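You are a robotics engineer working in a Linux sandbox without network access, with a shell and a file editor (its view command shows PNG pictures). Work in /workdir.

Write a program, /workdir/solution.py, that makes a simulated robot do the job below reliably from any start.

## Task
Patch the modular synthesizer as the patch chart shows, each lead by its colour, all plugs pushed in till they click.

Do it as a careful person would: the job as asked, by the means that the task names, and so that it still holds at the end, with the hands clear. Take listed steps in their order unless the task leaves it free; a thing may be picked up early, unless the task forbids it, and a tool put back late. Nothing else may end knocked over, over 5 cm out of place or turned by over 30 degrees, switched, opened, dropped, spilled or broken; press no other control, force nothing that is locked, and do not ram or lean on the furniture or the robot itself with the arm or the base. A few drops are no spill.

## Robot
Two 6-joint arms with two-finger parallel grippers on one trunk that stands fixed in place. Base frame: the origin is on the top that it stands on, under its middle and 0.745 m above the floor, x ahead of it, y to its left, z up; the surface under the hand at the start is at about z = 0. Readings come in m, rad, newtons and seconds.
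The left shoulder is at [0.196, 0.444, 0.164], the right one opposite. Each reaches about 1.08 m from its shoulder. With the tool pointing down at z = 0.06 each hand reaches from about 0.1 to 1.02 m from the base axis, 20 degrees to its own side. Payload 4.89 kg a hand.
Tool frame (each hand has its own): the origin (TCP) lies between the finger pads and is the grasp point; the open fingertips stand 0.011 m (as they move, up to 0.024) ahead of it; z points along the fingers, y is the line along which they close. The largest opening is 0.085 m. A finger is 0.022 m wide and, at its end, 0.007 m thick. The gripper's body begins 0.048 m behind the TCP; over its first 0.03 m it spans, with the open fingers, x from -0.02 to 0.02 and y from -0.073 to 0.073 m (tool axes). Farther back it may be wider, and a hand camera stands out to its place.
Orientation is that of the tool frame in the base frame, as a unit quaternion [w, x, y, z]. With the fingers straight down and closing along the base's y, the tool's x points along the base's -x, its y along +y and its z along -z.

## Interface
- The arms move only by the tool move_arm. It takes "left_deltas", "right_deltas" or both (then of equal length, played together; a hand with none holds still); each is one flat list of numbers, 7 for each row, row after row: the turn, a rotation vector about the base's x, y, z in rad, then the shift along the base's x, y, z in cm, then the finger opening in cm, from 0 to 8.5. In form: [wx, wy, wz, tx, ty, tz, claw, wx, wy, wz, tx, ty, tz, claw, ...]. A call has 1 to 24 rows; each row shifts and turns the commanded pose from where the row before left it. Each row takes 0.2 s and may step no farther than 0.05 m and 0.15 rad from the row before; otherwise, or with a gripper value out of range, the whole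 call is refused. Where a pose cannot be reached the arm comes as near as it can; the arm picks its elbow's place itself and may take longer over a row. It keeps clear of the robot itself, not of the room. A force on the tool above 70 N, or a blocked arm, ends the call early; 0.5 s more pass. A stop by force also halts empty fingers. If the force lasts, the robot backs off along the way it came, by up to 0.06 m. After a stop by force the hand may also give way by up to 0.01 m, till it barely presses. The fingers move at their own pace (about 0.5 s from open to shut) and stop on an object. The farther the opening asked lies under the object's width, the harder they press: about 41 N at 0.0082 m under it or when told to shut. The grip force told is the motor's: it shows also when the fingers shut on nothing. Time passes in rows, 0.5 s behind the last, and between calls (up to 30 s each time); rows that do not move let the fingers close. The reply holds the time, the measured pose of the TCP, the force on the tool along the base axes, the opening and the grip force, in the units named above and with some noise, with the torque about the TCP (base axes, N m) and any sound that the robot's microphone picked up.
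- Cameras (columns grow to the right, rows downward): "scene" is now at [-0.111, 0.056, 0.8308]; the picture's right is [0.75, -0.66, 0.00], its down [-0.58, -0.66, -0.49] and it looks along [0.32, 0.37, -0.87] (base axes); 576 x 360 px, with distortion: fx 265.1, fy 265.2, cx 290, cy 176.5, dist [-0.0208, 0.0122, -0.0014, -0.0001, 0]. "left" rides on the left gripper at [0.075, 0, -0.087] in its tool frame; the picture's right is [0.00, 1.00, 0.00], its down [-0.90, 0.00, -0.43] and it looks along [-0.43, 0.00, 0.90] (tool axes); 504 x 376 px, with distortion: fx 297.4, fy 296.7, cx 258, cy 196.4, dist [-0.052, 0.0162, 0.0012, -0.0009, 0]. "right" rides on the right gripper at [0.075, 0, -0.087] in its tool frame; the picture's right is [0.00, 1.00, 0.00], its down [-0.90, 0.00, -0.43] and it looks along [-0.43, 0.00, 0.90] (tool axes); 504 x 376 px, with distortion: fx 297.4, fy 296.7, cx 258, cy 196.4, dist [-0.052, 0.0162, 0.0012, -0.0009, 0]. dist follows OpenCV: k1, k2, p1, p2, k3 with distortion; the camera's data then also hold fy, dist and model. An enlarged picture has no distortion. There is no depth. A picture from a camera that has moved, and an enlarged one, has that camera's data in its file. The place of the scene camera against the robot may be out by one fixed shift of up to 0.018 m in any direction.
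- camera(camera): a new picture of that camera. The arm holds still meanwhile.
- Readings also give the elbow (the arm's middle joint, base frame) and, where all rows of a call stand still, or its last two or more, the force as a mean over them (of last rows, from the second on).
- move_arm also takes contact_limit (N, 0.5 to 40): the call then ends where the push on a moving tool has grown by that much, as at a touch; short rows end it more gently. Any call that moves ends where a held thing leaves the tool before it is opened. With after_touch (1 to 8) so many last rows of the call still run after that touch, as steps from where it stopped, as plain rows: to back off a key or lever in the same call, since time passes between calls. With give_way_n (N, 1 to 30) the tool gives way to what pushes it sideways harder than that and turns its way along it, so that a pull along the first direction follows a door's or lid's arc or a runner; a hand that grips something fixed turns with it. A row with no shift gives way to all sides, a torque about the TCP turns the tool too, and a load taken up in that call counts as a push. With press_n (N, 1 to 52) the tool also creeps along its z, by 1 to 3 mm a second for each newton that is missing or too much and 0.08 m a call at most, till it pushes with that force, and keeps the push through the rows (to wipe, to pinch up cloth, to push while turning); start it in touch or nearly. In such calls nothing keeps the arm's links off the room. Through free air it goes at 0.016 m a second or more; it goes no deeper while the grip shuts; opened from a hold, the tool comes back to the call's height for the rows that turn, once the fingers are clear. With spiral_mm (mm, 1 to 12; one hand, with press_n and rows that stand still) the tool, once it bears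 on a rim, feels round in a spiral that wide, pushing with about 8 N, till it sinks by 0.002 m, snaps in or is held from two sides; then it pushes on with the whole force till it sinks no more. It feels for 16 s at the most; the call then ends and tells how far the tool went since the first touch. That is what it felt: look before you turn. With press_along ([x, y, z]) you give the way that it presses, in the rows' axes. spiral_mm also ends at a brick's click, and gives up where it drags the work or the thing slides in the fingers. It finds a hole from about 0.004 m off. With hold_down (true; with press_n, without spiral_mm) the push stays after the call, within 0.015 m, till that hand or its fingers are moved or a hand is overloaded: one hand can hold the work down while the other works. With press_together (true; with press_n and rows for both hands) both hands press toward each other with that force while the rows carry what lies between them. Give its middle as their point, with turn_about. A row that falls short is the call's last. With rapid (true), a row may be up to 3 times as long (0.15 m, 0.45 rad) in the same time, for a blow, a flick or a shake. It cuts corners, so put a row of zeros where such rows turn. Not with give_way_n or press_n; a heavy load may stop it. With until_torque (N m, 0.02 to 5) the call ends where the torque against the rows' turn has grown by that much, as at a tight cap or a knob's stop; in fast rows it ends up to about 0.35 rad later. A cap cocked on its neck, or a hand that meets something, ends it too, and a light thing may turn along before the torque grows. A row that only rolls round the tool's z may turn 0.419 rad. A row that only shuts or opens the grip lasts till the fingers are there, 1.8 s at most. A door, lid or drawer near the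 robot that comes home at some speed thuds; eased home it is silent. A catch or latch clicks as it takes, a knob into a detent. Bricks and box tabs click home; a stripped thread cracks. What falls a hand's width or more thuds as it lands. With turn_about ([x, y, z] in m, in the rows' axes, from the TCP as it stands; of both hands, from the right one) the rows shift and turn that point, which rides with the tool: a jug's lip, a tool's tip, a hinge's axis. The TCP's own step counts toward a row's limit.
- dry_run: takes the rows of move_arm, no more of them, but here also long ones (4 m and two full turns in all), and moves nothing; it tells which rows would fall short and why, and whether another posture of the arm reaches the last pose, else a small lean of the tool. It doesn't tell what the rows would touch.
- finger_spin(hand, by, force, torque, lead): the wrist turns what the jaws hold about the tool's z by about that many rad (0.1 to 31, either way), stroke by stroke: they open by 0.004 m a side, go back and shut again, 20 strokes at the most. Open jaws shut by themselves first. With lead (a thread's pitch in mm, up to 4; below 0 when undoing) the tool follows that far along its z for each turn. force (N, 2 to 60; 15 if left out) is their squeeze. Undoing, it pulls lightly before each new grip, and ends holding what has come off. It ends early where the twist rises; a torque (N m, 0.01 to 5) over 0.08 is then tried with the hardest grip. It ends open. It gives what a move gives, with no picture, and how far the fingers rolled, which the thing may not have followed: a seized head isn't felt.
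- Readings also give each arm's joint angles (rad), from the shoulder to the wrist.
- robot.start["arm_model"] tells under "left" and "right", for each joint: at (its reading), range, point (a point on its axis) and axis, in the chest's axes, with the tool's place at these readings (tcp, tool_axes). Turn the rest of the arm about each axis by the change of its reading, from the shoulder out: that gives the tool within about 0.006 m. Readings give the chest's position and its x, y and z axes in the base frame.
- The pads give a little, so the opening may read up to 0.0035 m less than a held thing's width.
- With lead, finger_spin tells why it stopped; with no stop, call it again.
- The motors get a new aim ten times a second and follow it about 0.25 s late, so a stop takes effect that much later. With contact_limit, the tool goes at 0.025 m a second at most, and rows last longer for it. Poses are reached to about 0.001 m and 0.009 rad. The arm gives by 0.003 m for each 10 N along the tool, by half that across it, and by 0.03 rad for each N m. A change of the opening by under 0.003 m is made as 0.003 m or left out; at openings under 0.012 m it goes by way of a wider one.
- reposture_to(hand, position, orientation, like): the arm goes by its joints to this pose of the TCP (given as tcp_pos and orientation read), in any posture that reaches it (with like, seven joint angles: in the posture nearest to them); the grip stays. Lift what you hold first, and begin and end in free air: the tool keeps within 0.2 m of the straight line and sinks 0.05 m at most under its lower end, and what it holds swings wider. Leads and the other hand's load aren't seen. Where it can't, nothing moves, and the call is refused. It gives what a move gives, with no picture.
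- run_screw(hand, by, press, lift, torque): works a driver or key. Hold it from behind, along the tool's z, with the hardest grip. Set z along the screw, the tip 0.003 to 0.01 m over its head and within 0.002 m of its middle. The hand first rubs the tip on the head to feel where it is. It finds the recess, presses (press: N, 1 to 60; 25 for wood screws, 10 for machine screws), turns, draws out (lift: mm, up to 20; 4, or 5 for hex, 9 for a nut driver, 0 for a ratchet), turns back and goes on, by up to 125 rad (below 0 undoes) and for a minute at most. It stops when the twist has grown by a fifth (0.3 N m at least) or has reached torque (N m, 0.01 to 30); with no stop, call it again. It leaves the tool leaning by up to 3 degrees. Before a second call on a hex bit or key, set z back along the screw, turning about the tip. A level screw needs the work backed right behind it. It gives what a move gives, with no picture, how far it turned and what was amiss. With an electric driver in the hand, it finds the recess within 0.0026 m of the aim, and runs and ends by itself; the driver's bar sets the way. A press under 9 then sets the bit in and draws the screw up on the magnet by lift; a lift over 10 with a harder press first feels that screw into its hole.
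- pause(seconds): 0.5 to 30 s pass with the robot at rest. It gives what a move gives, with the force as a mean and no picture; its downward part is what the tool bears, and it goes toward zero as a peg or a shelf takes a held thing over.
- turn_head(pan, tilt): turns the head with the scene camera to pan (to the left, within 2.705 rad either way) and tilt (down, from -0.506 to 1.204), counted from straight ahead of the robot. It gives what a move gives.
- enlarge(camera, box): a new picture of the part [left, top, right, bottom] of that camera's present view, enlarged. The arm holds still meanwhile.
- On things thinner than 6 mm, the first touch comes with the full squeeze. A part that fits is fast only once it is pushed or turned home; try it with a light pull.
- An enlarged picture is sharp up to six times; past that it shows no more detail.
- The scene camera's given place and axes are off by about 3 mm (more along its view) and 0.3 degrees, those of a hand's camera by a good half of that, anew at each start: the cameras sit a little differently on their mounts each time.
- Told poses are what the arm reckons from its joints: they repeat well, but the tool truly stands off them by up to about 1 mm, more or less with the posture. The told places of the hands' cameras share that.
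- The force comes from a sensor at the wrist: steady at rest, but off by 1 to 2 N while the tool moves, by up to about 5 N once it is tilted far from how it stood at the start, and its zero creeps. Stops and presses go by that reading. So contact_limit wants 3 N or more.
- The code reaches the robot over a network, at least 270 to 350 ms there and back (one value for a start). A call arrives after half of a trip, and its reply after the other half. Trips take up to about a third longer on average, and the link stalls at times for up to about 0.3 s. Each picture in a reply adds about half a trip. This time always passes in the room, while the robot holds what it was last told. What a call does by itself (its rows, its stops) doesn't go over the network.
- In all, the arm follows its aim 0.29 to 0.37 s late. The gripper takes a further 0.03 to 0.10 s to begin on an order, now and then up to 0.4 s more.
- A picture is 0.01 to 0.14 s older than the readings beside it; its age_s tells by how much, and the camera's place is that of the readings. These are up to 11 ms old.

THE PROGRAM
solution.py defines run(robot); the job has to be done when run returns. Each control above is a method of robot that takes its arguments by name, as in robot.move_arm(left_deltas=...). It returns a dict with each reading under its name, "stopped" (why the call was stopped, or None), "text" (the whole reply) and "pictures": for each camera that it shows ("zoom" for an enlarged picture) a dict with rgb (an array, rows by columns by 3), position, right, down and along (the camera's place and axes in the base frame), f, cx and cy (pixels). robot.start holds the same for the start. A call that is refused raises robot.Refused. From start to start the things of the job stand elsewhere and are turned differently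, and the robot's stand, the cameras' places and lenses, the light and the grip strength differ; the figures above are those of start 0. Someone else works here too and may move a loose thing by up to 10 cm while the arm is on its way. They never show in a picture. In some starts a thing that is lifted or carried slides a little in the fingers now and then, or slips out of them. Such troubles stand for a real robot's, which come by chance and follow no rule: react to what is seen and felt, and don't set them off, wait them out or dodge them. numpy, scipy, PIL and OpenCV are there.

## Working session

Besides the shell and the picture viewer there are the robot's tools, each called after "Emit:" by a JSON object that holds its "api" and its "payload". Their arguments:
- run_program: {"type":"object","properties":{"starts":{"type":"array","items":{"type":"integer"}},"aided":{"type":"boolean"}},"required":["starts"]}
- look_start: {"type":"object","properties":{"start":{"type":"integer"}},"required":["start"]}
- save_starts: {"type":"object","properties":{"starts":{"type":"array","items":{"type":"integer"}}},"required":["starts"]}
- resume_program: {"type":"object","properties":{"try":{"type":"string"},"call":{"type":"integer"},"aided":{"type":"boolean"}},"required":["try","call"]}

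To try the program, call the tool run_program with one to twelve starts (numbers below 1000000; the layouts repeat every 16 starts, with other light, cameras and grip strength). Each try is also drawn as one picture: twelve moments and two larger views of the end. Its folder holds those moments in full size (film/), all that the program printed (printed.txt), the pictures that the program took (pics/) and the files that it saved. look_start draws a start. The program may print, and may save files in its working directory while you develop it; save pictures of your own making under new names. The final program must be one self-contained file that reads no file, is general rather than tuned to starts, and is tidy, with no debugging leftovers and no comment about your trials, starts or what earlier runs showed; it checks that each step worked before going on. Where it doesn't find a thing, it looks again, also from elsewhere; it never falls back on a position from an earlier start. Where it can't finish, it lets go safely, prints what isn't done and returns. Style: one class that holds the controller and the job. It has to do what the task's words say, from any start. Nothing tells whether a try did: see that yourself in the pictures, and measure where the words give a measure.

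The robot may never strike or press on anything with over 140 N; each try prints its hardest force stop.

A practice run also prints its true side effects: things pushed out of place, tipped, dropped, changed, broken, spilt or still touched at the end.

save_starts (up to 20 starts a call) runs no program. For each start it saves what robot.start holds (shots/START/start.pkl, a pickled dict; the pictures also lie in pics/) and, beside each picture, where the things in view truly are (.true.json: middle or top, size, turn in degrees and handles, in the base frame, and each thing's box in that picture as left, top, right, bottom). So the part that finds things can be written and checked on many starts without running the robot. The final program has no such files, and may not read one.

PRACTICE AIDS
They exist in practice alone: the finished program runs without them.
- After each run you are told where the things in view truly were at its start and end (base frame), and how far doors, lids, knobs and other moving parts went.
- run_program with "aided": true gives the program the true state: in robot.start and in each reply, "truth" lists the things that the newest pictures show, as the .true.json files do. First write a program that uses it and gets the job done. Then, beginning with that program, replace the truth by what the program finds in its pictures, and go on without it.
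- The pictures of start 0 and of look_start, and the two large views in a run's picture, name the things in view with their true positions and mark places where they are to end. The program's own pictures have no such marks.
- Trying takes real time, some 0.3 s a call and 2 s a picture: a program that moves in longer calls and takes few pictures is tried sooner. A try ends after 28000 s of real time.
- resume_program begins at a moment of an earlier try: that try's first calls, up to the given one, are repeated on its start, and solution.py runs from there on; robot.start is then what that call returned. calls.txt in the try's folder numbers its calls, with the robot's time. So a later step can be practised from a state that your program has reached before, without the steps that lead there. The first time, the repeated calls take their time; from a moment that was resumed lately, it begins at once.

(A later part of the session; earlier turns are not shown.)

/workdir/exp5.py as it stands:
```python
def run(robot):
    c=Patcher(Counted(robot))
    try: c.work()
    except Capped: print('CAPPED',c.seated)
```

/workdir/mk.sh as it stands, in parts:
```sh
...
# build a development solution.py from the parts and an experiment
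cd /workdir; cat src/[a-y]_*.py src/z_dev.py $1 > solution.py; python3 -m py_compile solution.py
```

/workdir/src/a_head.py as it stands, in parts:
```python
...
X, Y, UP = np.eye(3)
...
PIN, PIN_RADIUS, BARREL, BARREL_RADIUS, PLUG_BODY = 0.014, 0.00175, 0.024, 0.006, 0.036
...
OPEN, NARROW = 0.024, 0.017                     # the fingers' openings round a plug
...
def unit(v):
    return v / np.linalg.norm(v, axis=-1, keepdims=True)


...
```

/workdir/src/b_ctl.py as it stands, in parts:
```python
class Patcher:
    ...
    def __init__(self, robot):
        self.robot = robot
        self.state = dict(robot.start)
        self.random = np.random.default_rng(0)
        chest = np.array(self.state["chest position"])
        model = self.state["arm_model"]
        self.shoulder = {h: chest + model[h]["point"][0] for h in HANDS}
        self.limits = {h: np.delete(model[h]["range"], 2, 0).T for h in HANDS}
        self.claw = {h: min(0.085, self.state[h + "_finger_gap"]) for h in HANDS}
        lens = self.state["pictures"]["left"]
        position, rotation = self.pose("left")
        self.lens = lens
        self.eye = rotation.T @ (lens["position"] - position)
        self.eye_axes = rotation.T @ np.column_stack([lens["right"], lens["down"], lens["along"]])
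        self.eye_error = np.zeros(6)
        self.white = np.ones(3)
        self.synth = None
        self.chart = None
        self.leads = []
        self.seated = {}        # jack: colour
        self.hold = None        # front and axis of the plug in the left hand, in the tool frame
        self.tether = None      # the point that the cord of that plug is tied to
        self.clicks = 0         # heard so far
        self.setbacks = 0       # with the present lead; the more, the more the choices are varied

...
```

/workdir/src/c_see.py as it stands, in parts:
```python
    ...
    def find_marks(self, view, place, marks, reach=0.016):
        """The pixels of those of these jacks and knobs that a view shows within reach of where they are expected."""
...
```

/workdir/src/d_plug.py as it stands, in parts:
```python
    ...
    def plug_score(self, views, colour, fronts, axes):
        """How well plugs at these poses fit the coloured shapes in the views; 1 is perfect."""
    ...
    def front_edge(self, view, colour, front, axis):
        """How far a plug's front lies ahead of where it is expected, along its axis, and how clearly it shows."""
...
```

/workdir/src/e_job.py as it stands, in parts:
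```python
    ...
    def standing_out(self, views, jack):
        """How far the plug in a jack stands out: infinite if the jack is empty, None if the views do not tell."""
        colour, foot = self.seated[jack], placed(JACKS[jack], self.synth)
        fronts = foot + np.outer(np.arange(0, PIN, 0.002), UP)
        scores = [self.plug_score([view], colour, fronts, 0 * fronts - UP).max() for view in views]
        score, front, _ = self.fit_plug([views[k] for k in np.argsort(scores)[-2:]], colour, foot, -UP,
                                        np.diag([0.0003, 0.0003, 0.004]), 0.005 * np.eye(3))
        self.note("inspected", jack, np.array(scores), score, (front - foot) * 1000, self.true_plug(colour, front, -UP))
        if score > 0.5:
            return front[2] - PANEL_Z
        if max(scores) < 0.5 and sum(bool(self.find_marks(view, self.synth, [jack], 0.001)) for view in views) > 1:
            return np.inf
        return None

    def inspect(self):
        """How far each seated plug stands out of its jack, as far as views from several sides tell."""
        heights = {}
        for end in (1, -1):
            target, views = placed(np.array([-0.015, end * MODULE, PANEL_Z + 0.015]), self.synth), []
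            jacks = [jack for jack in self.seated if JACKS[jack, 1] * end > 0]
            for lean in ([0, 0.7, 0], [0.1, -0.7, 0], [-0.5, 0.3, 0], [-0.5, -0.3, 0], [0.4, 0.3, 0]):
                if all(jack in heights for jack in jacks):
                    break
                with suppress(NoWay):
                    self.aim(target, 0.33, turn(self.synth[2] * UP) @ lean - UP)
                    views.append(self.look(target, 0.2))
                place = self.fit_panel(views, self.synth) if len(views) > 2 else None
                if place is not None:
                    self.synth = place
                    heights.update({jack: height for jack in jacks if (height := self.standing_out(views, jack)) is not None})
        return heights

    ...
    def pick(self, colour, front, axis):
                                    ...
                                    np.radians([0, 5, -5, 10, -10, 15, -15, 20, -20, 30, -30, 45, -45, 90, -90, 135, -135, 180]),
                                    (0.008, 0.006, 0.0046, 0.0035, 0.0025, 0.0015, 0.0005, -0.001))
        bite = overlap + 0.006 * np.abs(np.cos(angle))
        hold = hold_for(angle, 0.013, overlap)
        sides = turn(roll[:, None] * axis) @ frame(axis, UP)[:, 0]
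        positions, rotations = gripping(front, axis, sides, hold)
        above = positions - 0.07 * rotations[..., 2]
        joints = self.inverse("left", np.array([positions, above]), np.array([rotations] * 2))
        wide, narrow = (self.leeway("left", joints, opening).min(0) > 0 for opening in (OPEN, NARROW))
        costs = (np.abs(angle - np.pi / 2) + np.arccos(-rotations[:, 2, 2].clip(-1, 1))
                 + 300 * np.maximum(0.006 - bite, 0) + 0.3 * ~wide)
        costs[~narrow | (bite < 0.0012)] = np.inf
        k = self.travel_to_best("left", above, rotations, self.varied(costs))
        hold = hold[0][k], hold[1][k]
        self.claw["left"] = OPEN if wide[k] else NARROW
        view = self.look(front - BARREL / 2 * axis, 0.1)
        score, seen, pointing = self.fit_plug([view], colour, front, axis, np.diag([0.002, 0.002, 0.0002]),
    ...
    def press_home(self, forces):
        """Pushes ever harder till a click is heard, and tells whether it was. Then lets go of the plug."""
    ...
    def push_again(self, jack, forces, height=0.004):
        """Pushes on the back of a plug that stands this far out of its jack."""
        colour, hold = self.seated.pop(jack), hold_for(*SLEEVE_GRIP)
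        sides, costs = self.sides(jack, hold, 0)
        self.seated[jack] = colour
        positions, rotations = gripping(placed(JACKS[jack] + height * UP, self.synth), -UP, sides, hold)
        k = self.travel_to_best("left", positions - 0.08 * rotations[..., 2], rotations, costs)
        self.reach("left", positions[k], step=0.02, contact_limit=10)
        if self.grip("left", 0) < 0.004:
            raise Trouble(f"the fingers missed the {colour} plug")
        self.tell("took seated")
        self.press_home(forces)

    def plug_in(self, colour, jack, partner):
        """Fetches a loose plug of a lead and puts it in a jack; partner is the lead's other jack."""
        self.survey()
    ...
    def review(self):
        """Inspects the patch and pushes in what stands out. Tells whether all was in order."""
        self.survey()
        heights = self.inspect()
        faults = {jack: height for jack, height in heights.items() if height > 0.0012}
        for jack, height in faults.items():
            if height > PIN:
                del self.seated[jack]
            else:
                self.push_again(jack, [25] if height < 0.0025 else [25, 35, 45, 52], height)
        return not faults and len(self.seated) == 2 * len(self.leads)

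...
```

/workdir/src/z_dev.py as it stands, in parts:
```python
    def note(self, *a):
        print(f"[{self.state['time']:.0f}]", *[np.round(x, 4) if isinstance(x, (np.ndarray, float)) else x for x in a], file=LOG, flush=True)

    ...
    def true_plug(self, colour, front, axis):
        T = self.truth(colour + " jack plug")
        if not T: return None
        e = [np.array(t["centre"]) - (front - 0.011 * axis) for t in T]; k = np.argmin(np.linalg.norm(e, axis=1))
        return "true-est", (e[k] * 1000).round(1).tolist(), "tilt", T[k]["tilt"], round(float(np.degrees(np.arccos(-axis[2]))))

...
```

View /workdir/tmp/m.png

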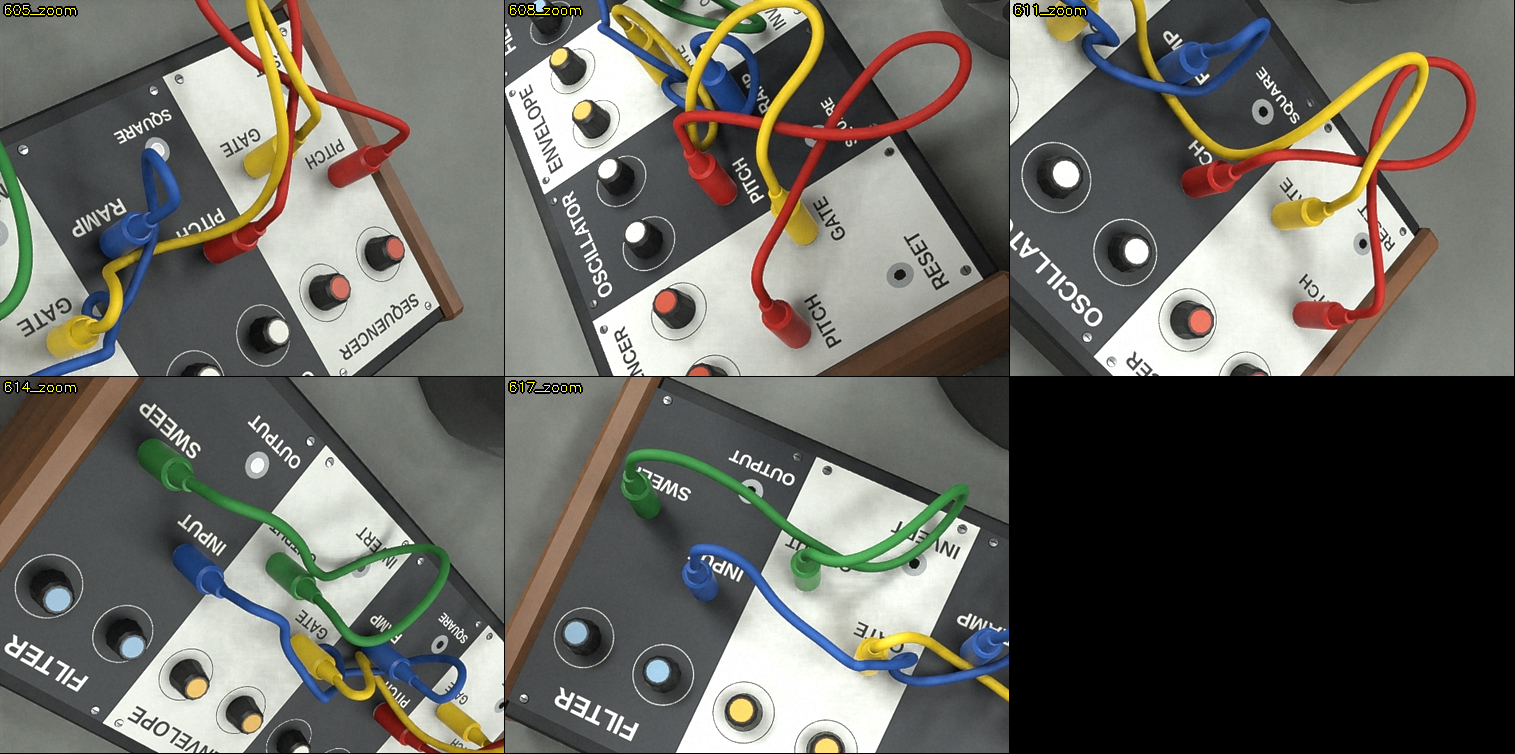

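```bash
cd /workdir && python3 - <<'E'
def sub(f,a,b):
    s=open(f).read(); assert s.count(a)>=1,(f,a); open(f,'w').write(s.replace(a,b,1))
def cut(f,a,b,new=''):
    s=open(f).read(); i=s.index(a); j=s.index(b,i); open(f,'w').write(s[:i]+new+s[j:])
A,B,C,D,J='src/a_head.py','src/b_ctl.py','src/c_see.py','src/d_plug.py','src/e_job.py'
cut(J,'        fronts = foot + np.outer(np.arange(0, PIN, 0.002), UP)','    def inspect(self)','''        edges = [self.front_edge(view, colour, foot, -UP) for view in views if unit(view["position"] - foot)[2] < 0.95]
        heights = [-slide for slide, clearness in edges if clearness > 0.7]
        self.note("inspected", jack, np.array(edges) * [1000, 1] if edges else None, self.true_plug(colour, foot, -UP))
        if heights and (min(heights) < PROUD or len(heights) > 1 or len(views) > 3):
            return min(heights)
        coloured = max(self.plug_score([view], colour, foot[None], -UP[None])[0] for view in views) > 0.4
        if not coloured and sum(bool(self.find_marks(view, self.synth, [jack], 0.001)) for view in views) > 1:
            return np.inf
        return None

''')
sub(J,'''for lean in ([0, 0.7, 0], [0.1, -0.7, 0], [-0.5, 0.3, 0], [-0.5, -0.3, 0], [0.4, 0.3, 0]):''','''for lean in ([0, 0.7, 0], [-0.6, 0.2, 0], [-0.3, -0.7, 0], [0.4, 0.5, 0], [-0.5, 0.6, 0]):''')
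sub(J,'if len(views) > 2 else None','if len(views) > 1 else None')
sub(J,'if height > 0.0012}','if height > PROUD * (1 + (jack in self.pushed))}')
sub(J,'''        self.press_home(forces)

''','''        self.press_home(forces)
        self.pushed.add(jack)

''')
sub(J,'''                del self.seated[jack]
''','''                del self.seated[jack]
                self.pushed.discard(jack)
''')
sub(B,'''        self.hold = None        # front''','''        self.pushed = set()     # jacks whose plugs have had a second push
        self.hold = None        # front''')
sub(A,'''OPEN, NARROW''','''PROUD = 0.0015                                  # a plug that stands out more is pushed again
OPEN, NARROW''')
sub('src/z_dev.py','''print(f"[{self.state['time']:.0f}]", *[np.round(x, 4) if''','''print(f"[{self.state['time']:.0f}]", *[np.round(x, 4).round(2).tolist() if isinstance(x, np.ndarray) and x.ndim > 1 else np.round(x, 4) if''')
E
./mk.sh exp5.py
```

```text
(no output)
```

Emit:
{"api": "run_program", "payload": {"starts": [16,17,18,19,24,26,28,31], "aided": true}}

```text
start 16: the program ran to its end; ended at 983 s after 570 calls; force stops 0; side effects: none; picture: runs/022_start16/film.png
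truly, at the start (base frame, m): red synthesizer lead middle [0.126, 0.633, 0.003]; red jack plug middle [0.132, 0.729, 0.006], turned 162.0 degrees; red jack plug middle [0.181, 0.712, 0.006], turned -19.0 degrees; yellow synthesizer lead middle [0.337, 0.588, 0.002]; yellow jack plug middle [0.33, 0.675, 0.006], turned 164.0 degrees; yellow jack plug middle [0.38, 0.66, 0.006], turned -17.0 degrees; blue synthesizer lead middle [0.199, 0.242, 0.002]; blue jack plug middle [0.142, 0.174, 0.006], turned 173.0 degrees; blue jack plug middle [0.193, 0.167, 0.006], turned 172.0 degrees; green synthesizer lead middle [0.363, 0.263, 0.003]; green jack plug middle [0.376, 0.166, 0.006], turned 24.0 degrees; green jack plug middle [0.423, 0.188, 0.006], turned 22.0 degrees; longest diffuser block middle [0.315, -0.125, 0.048], turned -90.0 degrees; medium diffuser block middle [0.39, -0.2, 0.026], turned -90.0 degrees; long diffuser block middle [0.24, -0.125, 0.037], turned -90.0 degrees; patch chart middle [0.554, 0.473, 0.133], turned -86.0 degrees
truly, at the end (base frame, m): red jack plug middle [0.287, 0.545, 0.066], turned -162.0 degrees; yellow synthesizer lead middle [0.242, 0.439, 0.084]; yellow jack plug middle [0.26, 0.395, 0.066], turned -171.0 degrees; yellow jack plug middle [0.259, 0.511, 0.066], turned -136.0 degrees; blue synthesizer lead middle [0.246, 0.39, 0.08]; blue jack plug middle [0.247, 0.32, 0.066], turned -8.0 degrees; green synthesizer lead middle [0.228, 0.322, 0.079]; green jack plug middle [0.219, 0.287, 0.066], turned -45.0 degrees; green jack plug middle [0.232, 0.362, 0.066], turned 65.0 degrees; patch chart middle [0.554, 0.473, 0.133], turned -86.0 degrees; long diffuser block middle [0.39, -0.275, 0.037], turned -90.0 degrees; longest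 diffuser block middle [0.315, -0.125, 0.048], turned -90.0 degrees; medium diffuser block middle [0.39, -0.2, 0.026], turned -90.0 degrees; medium diffuser block middle [0.315, -0.2, 0.026], turned -90.0 degrees; medium diffuser block middle [0.315, -0.275, 0.026], turned -90.0 degrees; modular synthesizer middle [0.268, 0.413, 0.034], turned -100.0 degrees
The synthesizer is patched.

start 17: the program ran to its end; ended at 844 s after 626 calls; force stops 0; side effects: none; picture: runs/022_start17/film.png
truly, at the start (base frame, m): red synthesizer lead middle [0.137, 0.67, 0.003]; yellow synthesizer lead middle [0.366, 0.644, 0.003]; green synthesizer lead middle [0.395, 0.196, 0.003]; green jack plug middle [0.419, 0.102, 0.006], turned 180.0 degrees; patch chart middle [0.503, 0.457, 0.133], turned -86.0 degrees; longest diffuser block middle [0.315, -0.125, 0.048], turned -90.0 degrees; modular synthesizer middle [0.288, 0.407, 0.034], turned -91.0 degrees; medium diffuser block middle [0.315, -0.2, 0.026], turned -90.0 degrees; long diffuser block middle [0.39, -0.275, 0.037], turned -90.0 degrees; long diffuser block middle [0.24, -0.125, 0.037], turned -90.0 degrees
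truly, at the end (base frame, m): red synthesizer lead middle [0.253, 0.494, 0.084]; red jack plug middle [0.285, 0.465, 0.066], turned -145.0 degrees; red jack plug middle [0.287, 0.541, 0.066], turned -168.0 degrees; yellow synthesizer lead middle [0.202, 0.537, 0.049]; yellow jack plug middle [0.264, 0.503, 0.066], turned -145.0 degrees; blue synthesizer lead middle [0.244, 0.241, 0.002]; blue jack plug middle [0.246, 0.179, 0.006], turned 5.0 degrees; blue jack plug middle [0.298, 0.182, 0.006], turned -176.0 degrees; green synthesizer lead middle [0.395, 0.196, 0.003]; green jack plug middle [0.367, 0.103, 0.006], turned -4.0 degrees; green jack plug middle [0.419, 0.102, 0.006], turned 180.0 degrees; modular synthesizer middle [0.288, 0.407, 0.034], turned -91.0 degrees; patch chart middle [0.503, 0.457, 0.133], turned -86.0 degrees; long diffuser block middle [0.39, -0.275, 0.037], turned -90.0 degrees; longest diffuser block middle [0.315, -0.125, 0.048], turned -90.0 degrees; medium diffuser block middle [0.39, -0.2, 0.026], turned -90.0 degrees
truly, parts that move: top hi-hat cymbal slides from 0 (shut) to 22 (open) mm: -0 at the start, -0 to -0 on the way, -0 at the end
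Setback: no yellow plug is found within reach.
Setback: no yellow plug is found within reach.
Setback: no yellow plug is found within reach.
Setback: no yellow plug is found within reach.
CAPPED {0: 'red', 3: 'red', 1: 'yellow'}

start 18: the program ran to its end; ended at 891 s after 513 calls; force stops 0; side effects: none; picture: runs/022_start18/film.png
truly, at the start (base frame, m): red synthesizer lead middle [0.155, 0.671, 0.003]; red jack plug middle [0.104, 0.753, 0.006], turned -163.0 degrees; red jack plug middle [0.154, 0.768, 0.006], turned 16.0 degrees; yellow synthesizer lead middle [0.362, 0.662, 0.003]; yellow jack plug middle [0.347, 0.759, 0.006], turned 173.0 degrees; yellow jack plug middle [0.399, 0.752, 0.006], turned 174.0 degrees; blue synthesizer lead middle [0.176, 0.139, 0.003]; blue jack plug middle [0.168, 0.042, 0.006], turned -169.0 degrees; blue jack plug middle [0.219, 0.051, 0.006], turned -169.0 degrees; green synthesizer lead middle [0.399, 0.157, 0.003]; green jack plug middle [0.386, 0.061, 0.006], turned 7.0 degrees; green jack plug middle [0.437, 0.069, 0.006], turned -171.0 degrees; longest diffuser block middle [0.315, -0.125, 0.048], turned -90.0 degrees; long diffuser block middle [0.24, -0.125, 0.037], turned -90.0 degrees; medium diffuser block middle [0.39, -0.2, 0.026], turned -90.0 degrees; medium diffuser block middle [0.315, -0.2, 0.026], turned -90.0 degrees
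truly, at the end (base frame, m): red synthesizer lead middle [0.252, 0.517, 0.08]; red jack plug middle [0.287, 0.563, 0.066], turned -160.0 degrees; red jack plug middle [0.281, 0.488, 0.066], turned 60.0 degrees; yellow synthesizer lead middle [0.234, 0.468, 0.127]; yellow jack plug middle [0.275, 0.412, 0.066], turned -164.0 degrees; yellow jack plug middle [0.262, 0.527, 0.066], turned -136.0 degrees; blue synthesizer lead middle [0.262, 0.406, 0.082]; blue jack plug middle [0.256, 0.452, 0.066], turned -154.0 degrees; blue jack plug middle [0.27, 0.336, 0.066], turned -25.0 degrees; green synthesizer lead middle [0.25, 0.351, 0.082]; green jack plug middle [0.245, 0.3, 0.066], turned -42.0 degrees; green jack plug middle [0.251, 0.376, 0.066], turned 4.0 degrees; patch chart middle [0.519, 0.458, 0.133], turned -91.0 degrees; long diffuser block middle [0.39, -0.275, 0.037], turned -90.0 degrees; longest diffuser block middle [0.315, -0.125, 0.048], turned -90.0 degrees; medium diffuser block middle [0.39, -0.2, 0.026], turned -90.0 degrees
The synthesizer is patched.

start 19: the program ran to its end; ended at 739 s after 450 calls; force stops 0; side effects: modlead green a is still touched; picture: runs/022_start19/film.png
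truly, at the start (base frame, m): red synthesizer lead middle [0.152, 0.574, 0.003]; red jack plug middle [0.152, 0.671, 0.006], turned 16.0 degrees; yellow synthesizer lead middle [0.341, 0.607, 0.002]; yellow jack plug middle [0.331, 0.69, 0.006], turned 166.0 degrees; yellow jack plug middle [0.381, 0.678, 0.006], turned -14.0 degrees; blue synthesizer lead middle [0.077, 0.212, 0.003]; blue jack plug middle [0.098, 0.117, 0.006], turned -151.0 degrees; blue jack plug middle [0.144, 0.142, 0.006], turned -152.0 degrees; green synthesizer lead middle [0.31, 0.212, 0.003]; green jack plug middle [0.323, 0.116, 0.006], turned 21.0 degrees; green jack plug middle [0.371, 0.137, 0.006], turned -155.0 degrees; longest diffuser block middle [0.315, -0.125, 0.048], turned -90.0 degrees; medium diffuser block middle [0.39, -0.2, 0.026], turned -90.0 degrees; long diffuser block middle [0.24, -0.125, 0.037], turned -90.0 degrees; medium diffuser block middle [0.315, -0.2, 0.026], turned -90.0 degrees; patch chart middle [0.526, 0.509, 0.133], turned -86.0 degrees
truly, at the end (base frame, m): red synthesizer lead middle [0.24, 0.508, 0.078]; red jack plug middle [0.263, 0.555, 0.066], turned -150.0 degrees; yellow synthesizer lead middle [0.277, 0.464, 0.132]; yellow jack plug middle [0.246, 0.514, 0.069], turned 162.0 degrees; yellow jack plug middle [0.286, 0.405, 0.066], turned 165.0 degrees; blue synthesizer lead middle [0.34, 0.257, 0.057]; blue jack plug middle [0.337, 0.124, 0.007], turned -47.0 degrees; green synthesizer lead middle [0.315, 0.218, 0.003]; green jack plug middle [0.319, 0.125, 0.006], turned -159.0 degrees; green jack plug middle [0.371, 0.135, 0.006], turned -160.0 degrees; longest diffuser block middle [0.315, -0.125, 0.048], turned -90.0 degrees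; long diffuser block middle [0.24, -0.125, 0.037], turned -90.0 degrees; modular synthesizer middle [0.287, 0.424, 0.034], turned -81.0 degrees; medium diffuser block middle [0.315, -0.2, 0.026], turned -90.0 degrees; medium diffuser block middle [0.39, -0.2, 0.026], turned -90.0 degrees; long diffuser block middle [0.24, -0.2, 0.037], turned -90.0 degrees
Setback: the fingers do not get round the blue plug.
Setback: the fingers do not get round the blue plug.
Setback: the fingers do not get round the blue plug.
Setback: the fingers do not get round the blue plug.
CAPPED {0: 'red', 3: 'red', 1: 'yellow', 6: 'yellow', 9: 'blue'}

start 24: the program ran to its end; ended at 854 s after 500 calls; force stops 0; side effects: none; picture: runs/022_start24/film.png
truly, at the start (base frame, m): red synthesizer lead middle [0.243, 0.586, 0.003]; red jack plug middle [0.232, 0.645, 0.006], turned -168.0 degrees; red jack plug middle [0.283, 0.656, 0.006], turned 11.0 degrees; yellow synthesizer lead middle [0.423, 0.669, 0.003]; yellow jack plug middle [0.392, 0.749, 0.006], turned -157.0 degrees; yellow jack plug middle [0.44, 0.769, 0.006], turned 23.0 degrees; blue synthesizer lead middle [0.079, 0.182, 0.003]; blue jack plug middle [0.071, 0.085, 0.006], turned -168.0 degrees; blue jack plug middle [0.122, 0.095, 0.006], turned -169.0 degrees; green synthesizer lead middle [0.395, 0.248, 0.003]; green jack plug middle [0.383, 0.191, 0.006], turned 151.0 degrees; green jack plug middle [0.429, 0.166, 0.006], turned 151.0 degrees; longest diffuser block middle [0.315, -0.125, 0.048], turned -90.0 degrees; long diffuser block middle [0.24, -0.125, 0.037], turned -90.0 degrees; medium diffuser block middle [0.39, -0.2, 0.026], turned -90.0 degrees; medium diffuser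 block middle [0.315, -0.2, 0.026], turned -90.0 degrees
truly, at the end (base frame, m): red synthesizer lead middle [0.285, 0.544, 0.097]; red jack plug middle [0.312, 0.488, 0.066], turned 150.0 degrees; red jack plug middle [0.313, 0.564, 0.066], turned -167.0 degrees; yellow synthesizer lead middle [0.267, 0.472, 0.137]; yellow jack plug middle [0.29, 0.526, 0.066], turned -132.0 degrees; yellow jack plug middle [0.311, 0.412, 0.066], turned 54.0 degrees; blue synthesizer lead middle [0.331, 0.382, 0.136]; blue jack plug middle [0.31, 0.336, 0.066], turned -8.0 degrees; blue jack plug middle [0.29, 0.45, 0.066], turned -134.0 degrees; green synthesizer lead middle [0.323, 0.36, 0.114]; green jack plug middle [0.289, 0.374, 0.066], turned 78.0 degrees; green jack plug middle [0.288, 0.298, 0.066], turned -45.0 degrees; patch chart middle [0.544, 0.455, 0.133], turned -88.0 degrees; long diffuser block middle [0.39, -0.275, 0.037], turned -90.0 degrees; longest diffuser block middle [0.315, -0.125, 0.048], turned -90.0 degrees; medium diffuser block middle [0.39, -0.2, 0.026], turned -90.0 degrees
The synthesizer is patched.

start 26: the program ran to its end; ended at 741 s after 435 calls; force stops 0; side effects: modlead green a is still touched; picture: runs/022_start26/film.png
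truly, at the start (base frame, m): red synthesizer lead middle [0.133, 0.723, 0.003]; red jack plug middle [0.067, 0.794, 0.006], turned -151.0 degrees; red jack plug middle [0.113, 0.818, 0.006], turned 28.0 degrees; yellow synthesizer lead middle [0.282, 0.667, 0.002]; yellow jack plug middle [0.257, 0.75, 0.006], turned 167.0 degrees; yellow jack plug middle [0.307, 0.738, 0.006], turned -13.0 degrees; blue synthesizer lead middle [0.063, 0.184, 0.003]; blue jack plug middle [0.067, 0.087, 0.006], turned -161.0 degrees; blue jack plug middle [0.117, 0.103, 0.006], turned -162.0 degrees; green synthesizer lead middle [0.287, 0.293, 0.002]; green jack plug middle [0.276, 0.201, 0.006], turned 12.0 degrees; green jack plug middle [0.326, 0.212, 0.006], turned -168.0 degrees; longest diffuser block middle [0.265, -0.075, 0.048], turned -90.0 degrees; medium diffuser block middle [0.34, -0.15, 0.026], turned -90.0 degrees; long diffuser block middle [0.34, -0.225, 0.037], turned -90.0 degrees; medium diffuser block middle [0.265, -0.15, 0.026], turned -90.0 degrees
truly, at the end (base frame, m): red synthesizer lead middle [0.23, 0.573, 0.08]; red jack plug middle [0.262, 0.543, 0.066], turned -122.0 degrees; red jack plug middle [0.262, 0.619, 0.066], turned -146.0 degrees; yellow synthesizer lead middle [0.245, 0.492, 0.105]; yellow jack plug middle [0.262, 0.467, 0.066], turned -150.0 degrees; yellow jack plug middle [0.239, 0.581, 0.066], turned -130.0 degrees; blue synthesizer lead middle [0.227, 0.302, 0.069]; blue jack plug middle [0.266, 0.199, 0.006], turned 37.0 degrees; green synthesizer lead middle [0.287, 0.294, 0.002]; green jack plug middle [0.283, 0.206, 0.006], turned 19.0 degrees; green jack plug middle [0.326, 0.212, 0.006], turned -168.0 degrees;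 longest diffuser block middle [0.265, -0.075, 0.048], turned -90.0 degrees; modular synthesizer middle [0.266, 0.486, 0.034], turned -90.0 degrees; long diffuser block middle [0.19, -0.075, 0.037], turned -90.0 degrees; medium diffuser block middle [0.265, -0.15, 0.026], turned -90.0 degrees; long diffuser block middle [0.19, -0.15, 0.037], turned -90.0 degrees
Setback: the fingers do not get round the blue plug.
Setback: the fingers do not get round the blue plug.
Setback: the fingers do not get round the blue plug.
Setback: the fingers do not get round the blue plug.
CAPPED {0: 'red', 3: 'red', 1: 'yellow', 6: 'yellow', 9: 'blue'}

start 28: the program ran to its end; ended at 911 s after 548 calls; force stops 0; side effects: modlead blue is still touched; picture: runs/022_start28/film.png
truly, at the start (base frame, m): red synthesizer lead middle [0.135, 0.597, 0.003]; red jack plug middle [0.09, 0.682, 0.006], turned 11.0 degrees; red jack plug middle [0.14, 0.695, 0.006], turned -164.0 degrees; yellow synthesizer lead middle [0.344, 0.621, 0.003]; yellow jack plug middle [0.294, 0.704, 0.006], turned -164.0 degrees; yellow jack plug middle [0.344, 0.718, 0.006], turned -163.0 degrees; blue synthesizer lead middle [0.226, 0.233, 0.002]; blue jack plug middle [0.2, 0.154, 0.006], turned -180.0 degrees; blue jack plug middle [0.251, 0.153, 0.006], turned 179.0 degrees; green synthesizer lead middle [0.316, 0.109, 0.003]; green jack plug middle [0.251, 0.037, 0.006], turned -27.0 degrees; green jack plug middle [0.297, 0.014, 0.006], turned 154.0 degrees; longest diffuser block middle [0.315, -0.125, 0.048], turned -90.0 degrees; long diffuser block middle [0.24, -0.125, 0.037], turned -90.0 degrees; medium diffuser block middle [0.39, -0.2, 0.026], turned -90.0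 degrees; medium diffuser block middle [0.315, -0.2, 0.026], turned -90.0 degrees
truly, at the end (base frame, m): red synthesizer lead middle [0.219, 0.478, 0.079]; red jack plug middle [0.261, 0.468, 0.066], turned -137.0 degrees; red jack plug middle [0.229, 0.538, 0.066], turned -144.0 degrees; yellow synthesizer lead middle [0.229, 0.458, 0.136]; yellow jack plug middle [0.225, 0.494, 0.066], turned 156.0 degrees; yellow jack plug middle [0.292, 0.399, 0.066], turned 127.0 degrees; blue synthesizer lead middle [0.339, 0.308, 0.181]; blue jack plug middle [0.344, 0.304, 0.172], turned -169.0 degrees; blue jack plug middle [0.322, 0.329, 0.066], turned -73.0 degrees; green synthesizer lead middle [0.324, 0.107, 0.003]; green jack plug middle [0.251, 0.036, 0.006], turned -34.0 degrees; green jack plug middle [0.3, 0.018, 0.006], turned -32.0 degrees; modular synthesizer middle [0.287, 0.418, 0.034], turned -66.0 degrees; patch chart middle [0.547, 0.432, 0.133], turned -81.0 degrees; longest diffuser block middle [0.315, -0.125, 0.048], turned -90.0 degrees; long diffuser block middle [0.24, -0.125, 0.037], turned -90.0 degrees
Setback: the synthesizer is no longer where it was.
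Setback: the blue plug is not in the fingers as it should be.
Setback: the fingers missed the blue plug.
Setback: the blue plug is not in the fingers as it should be.
CAPPED {0: 'red', 3: 'red', 1: 'yellow', 6: 'yellow', 9: 'blue'}

start 31: the program ran to its end; ended at 1007 s after 598 calls; force stops 0; side effects: none; picture: runs/022_start31/film.png
truly, at the start (base frame, m): red synthesizer lead middle [0.203, 0.616, 0.003]; red jack plug middle [0.237, 0.707, 0.006], turned 145.0 degrees; red jack plug middle [0.279, 0.676, 0.006], turned -36.0 degrees; yellow synthesizer lead middle [0.507, 0.683, 0.003]; yellow jack plug middle [0.436, 0.75, 0.006], turned -149.0 degrees; yellow jack plug middle [0.481, 0.777, 0.006], turned -148.0 degrees; blue synthesizer lead middle [0.165, 0.134, 0.003]; blue jack plug middle [0.114, 0.052, 0.006], turned 165.0 degrees; blue jack plug middle [0.164, 0.037, 0.006], turned 164.0 degrees; green synthesizer lead middle [0.319, 0.231, 0.002]; green jack plug middle [0.267, 0.165, 0.006], turned -4.0 degrees; green jack plug middle [0.319, 0.162, 0.006], turned 177.0 degrees; longest diffuser block middle [0.315, -0.125, 0.048], turned -90.0 degrees; medium diffuser block middle [0.39, -0.2, 0.026], turned -90.0 degrees; long diffuser block middle [0.24, -0.125, 0.037], turned -90.0 degrees; medium diffuser block middle [0.315, -0.2, 0.026], turned -90.0 degrees
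truly, at the end (base frame, m): red synthesizer lead middle [0.265, 0.482, 0.08]; red jack plug middle [0.299, 0.458, 0.066], turned -144.0 degrees; red jack plug middle [0.293, 0.534, 0.066], turned -170.0 degrees; yellow synthesizer lead middle [0.257, 0.443, 0.146]; yellow jack plug middle [0.274, 0.494, 0.066], turned 155.0 degrees; yellow jack plug middle [0.305, 0.382, 0.066], turned 145.0 degrees; blue synthesizer lead middle [0.315, 0.339, 0.101]; blue jack plug middle [0.281, 0.418, 0.066], turned 10.0 degrees; blue jack plug middle [0.312, 0.307, 0.066], turned -17.0 degrees; green synthesizer lead middle [0.305, 0.299, 0.099]; green jack plug middle [0.287, 0.343, 0.066], turned -65.0 degrees; green jack plug middle [0.293, 0.267, 0.066], turned -37.0 degrees; patch chart middle [0.551, 0.376, 0.133], turned -93.0 degrees; long diffuser block middle [0.39, -0.275, 0.037], turned -90.0 degrees; longest diffuser block middle [0.315, -0.125, 0.048], turned -90.0 degrees; medium diffuser block middle [0.39, -0.2, 0.026], turned -90.0 degrees
Setback: the fingers do not get round the blue plug.
Setback: the fingers do not get round the blue plug.
The synthesizer is patched.
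```

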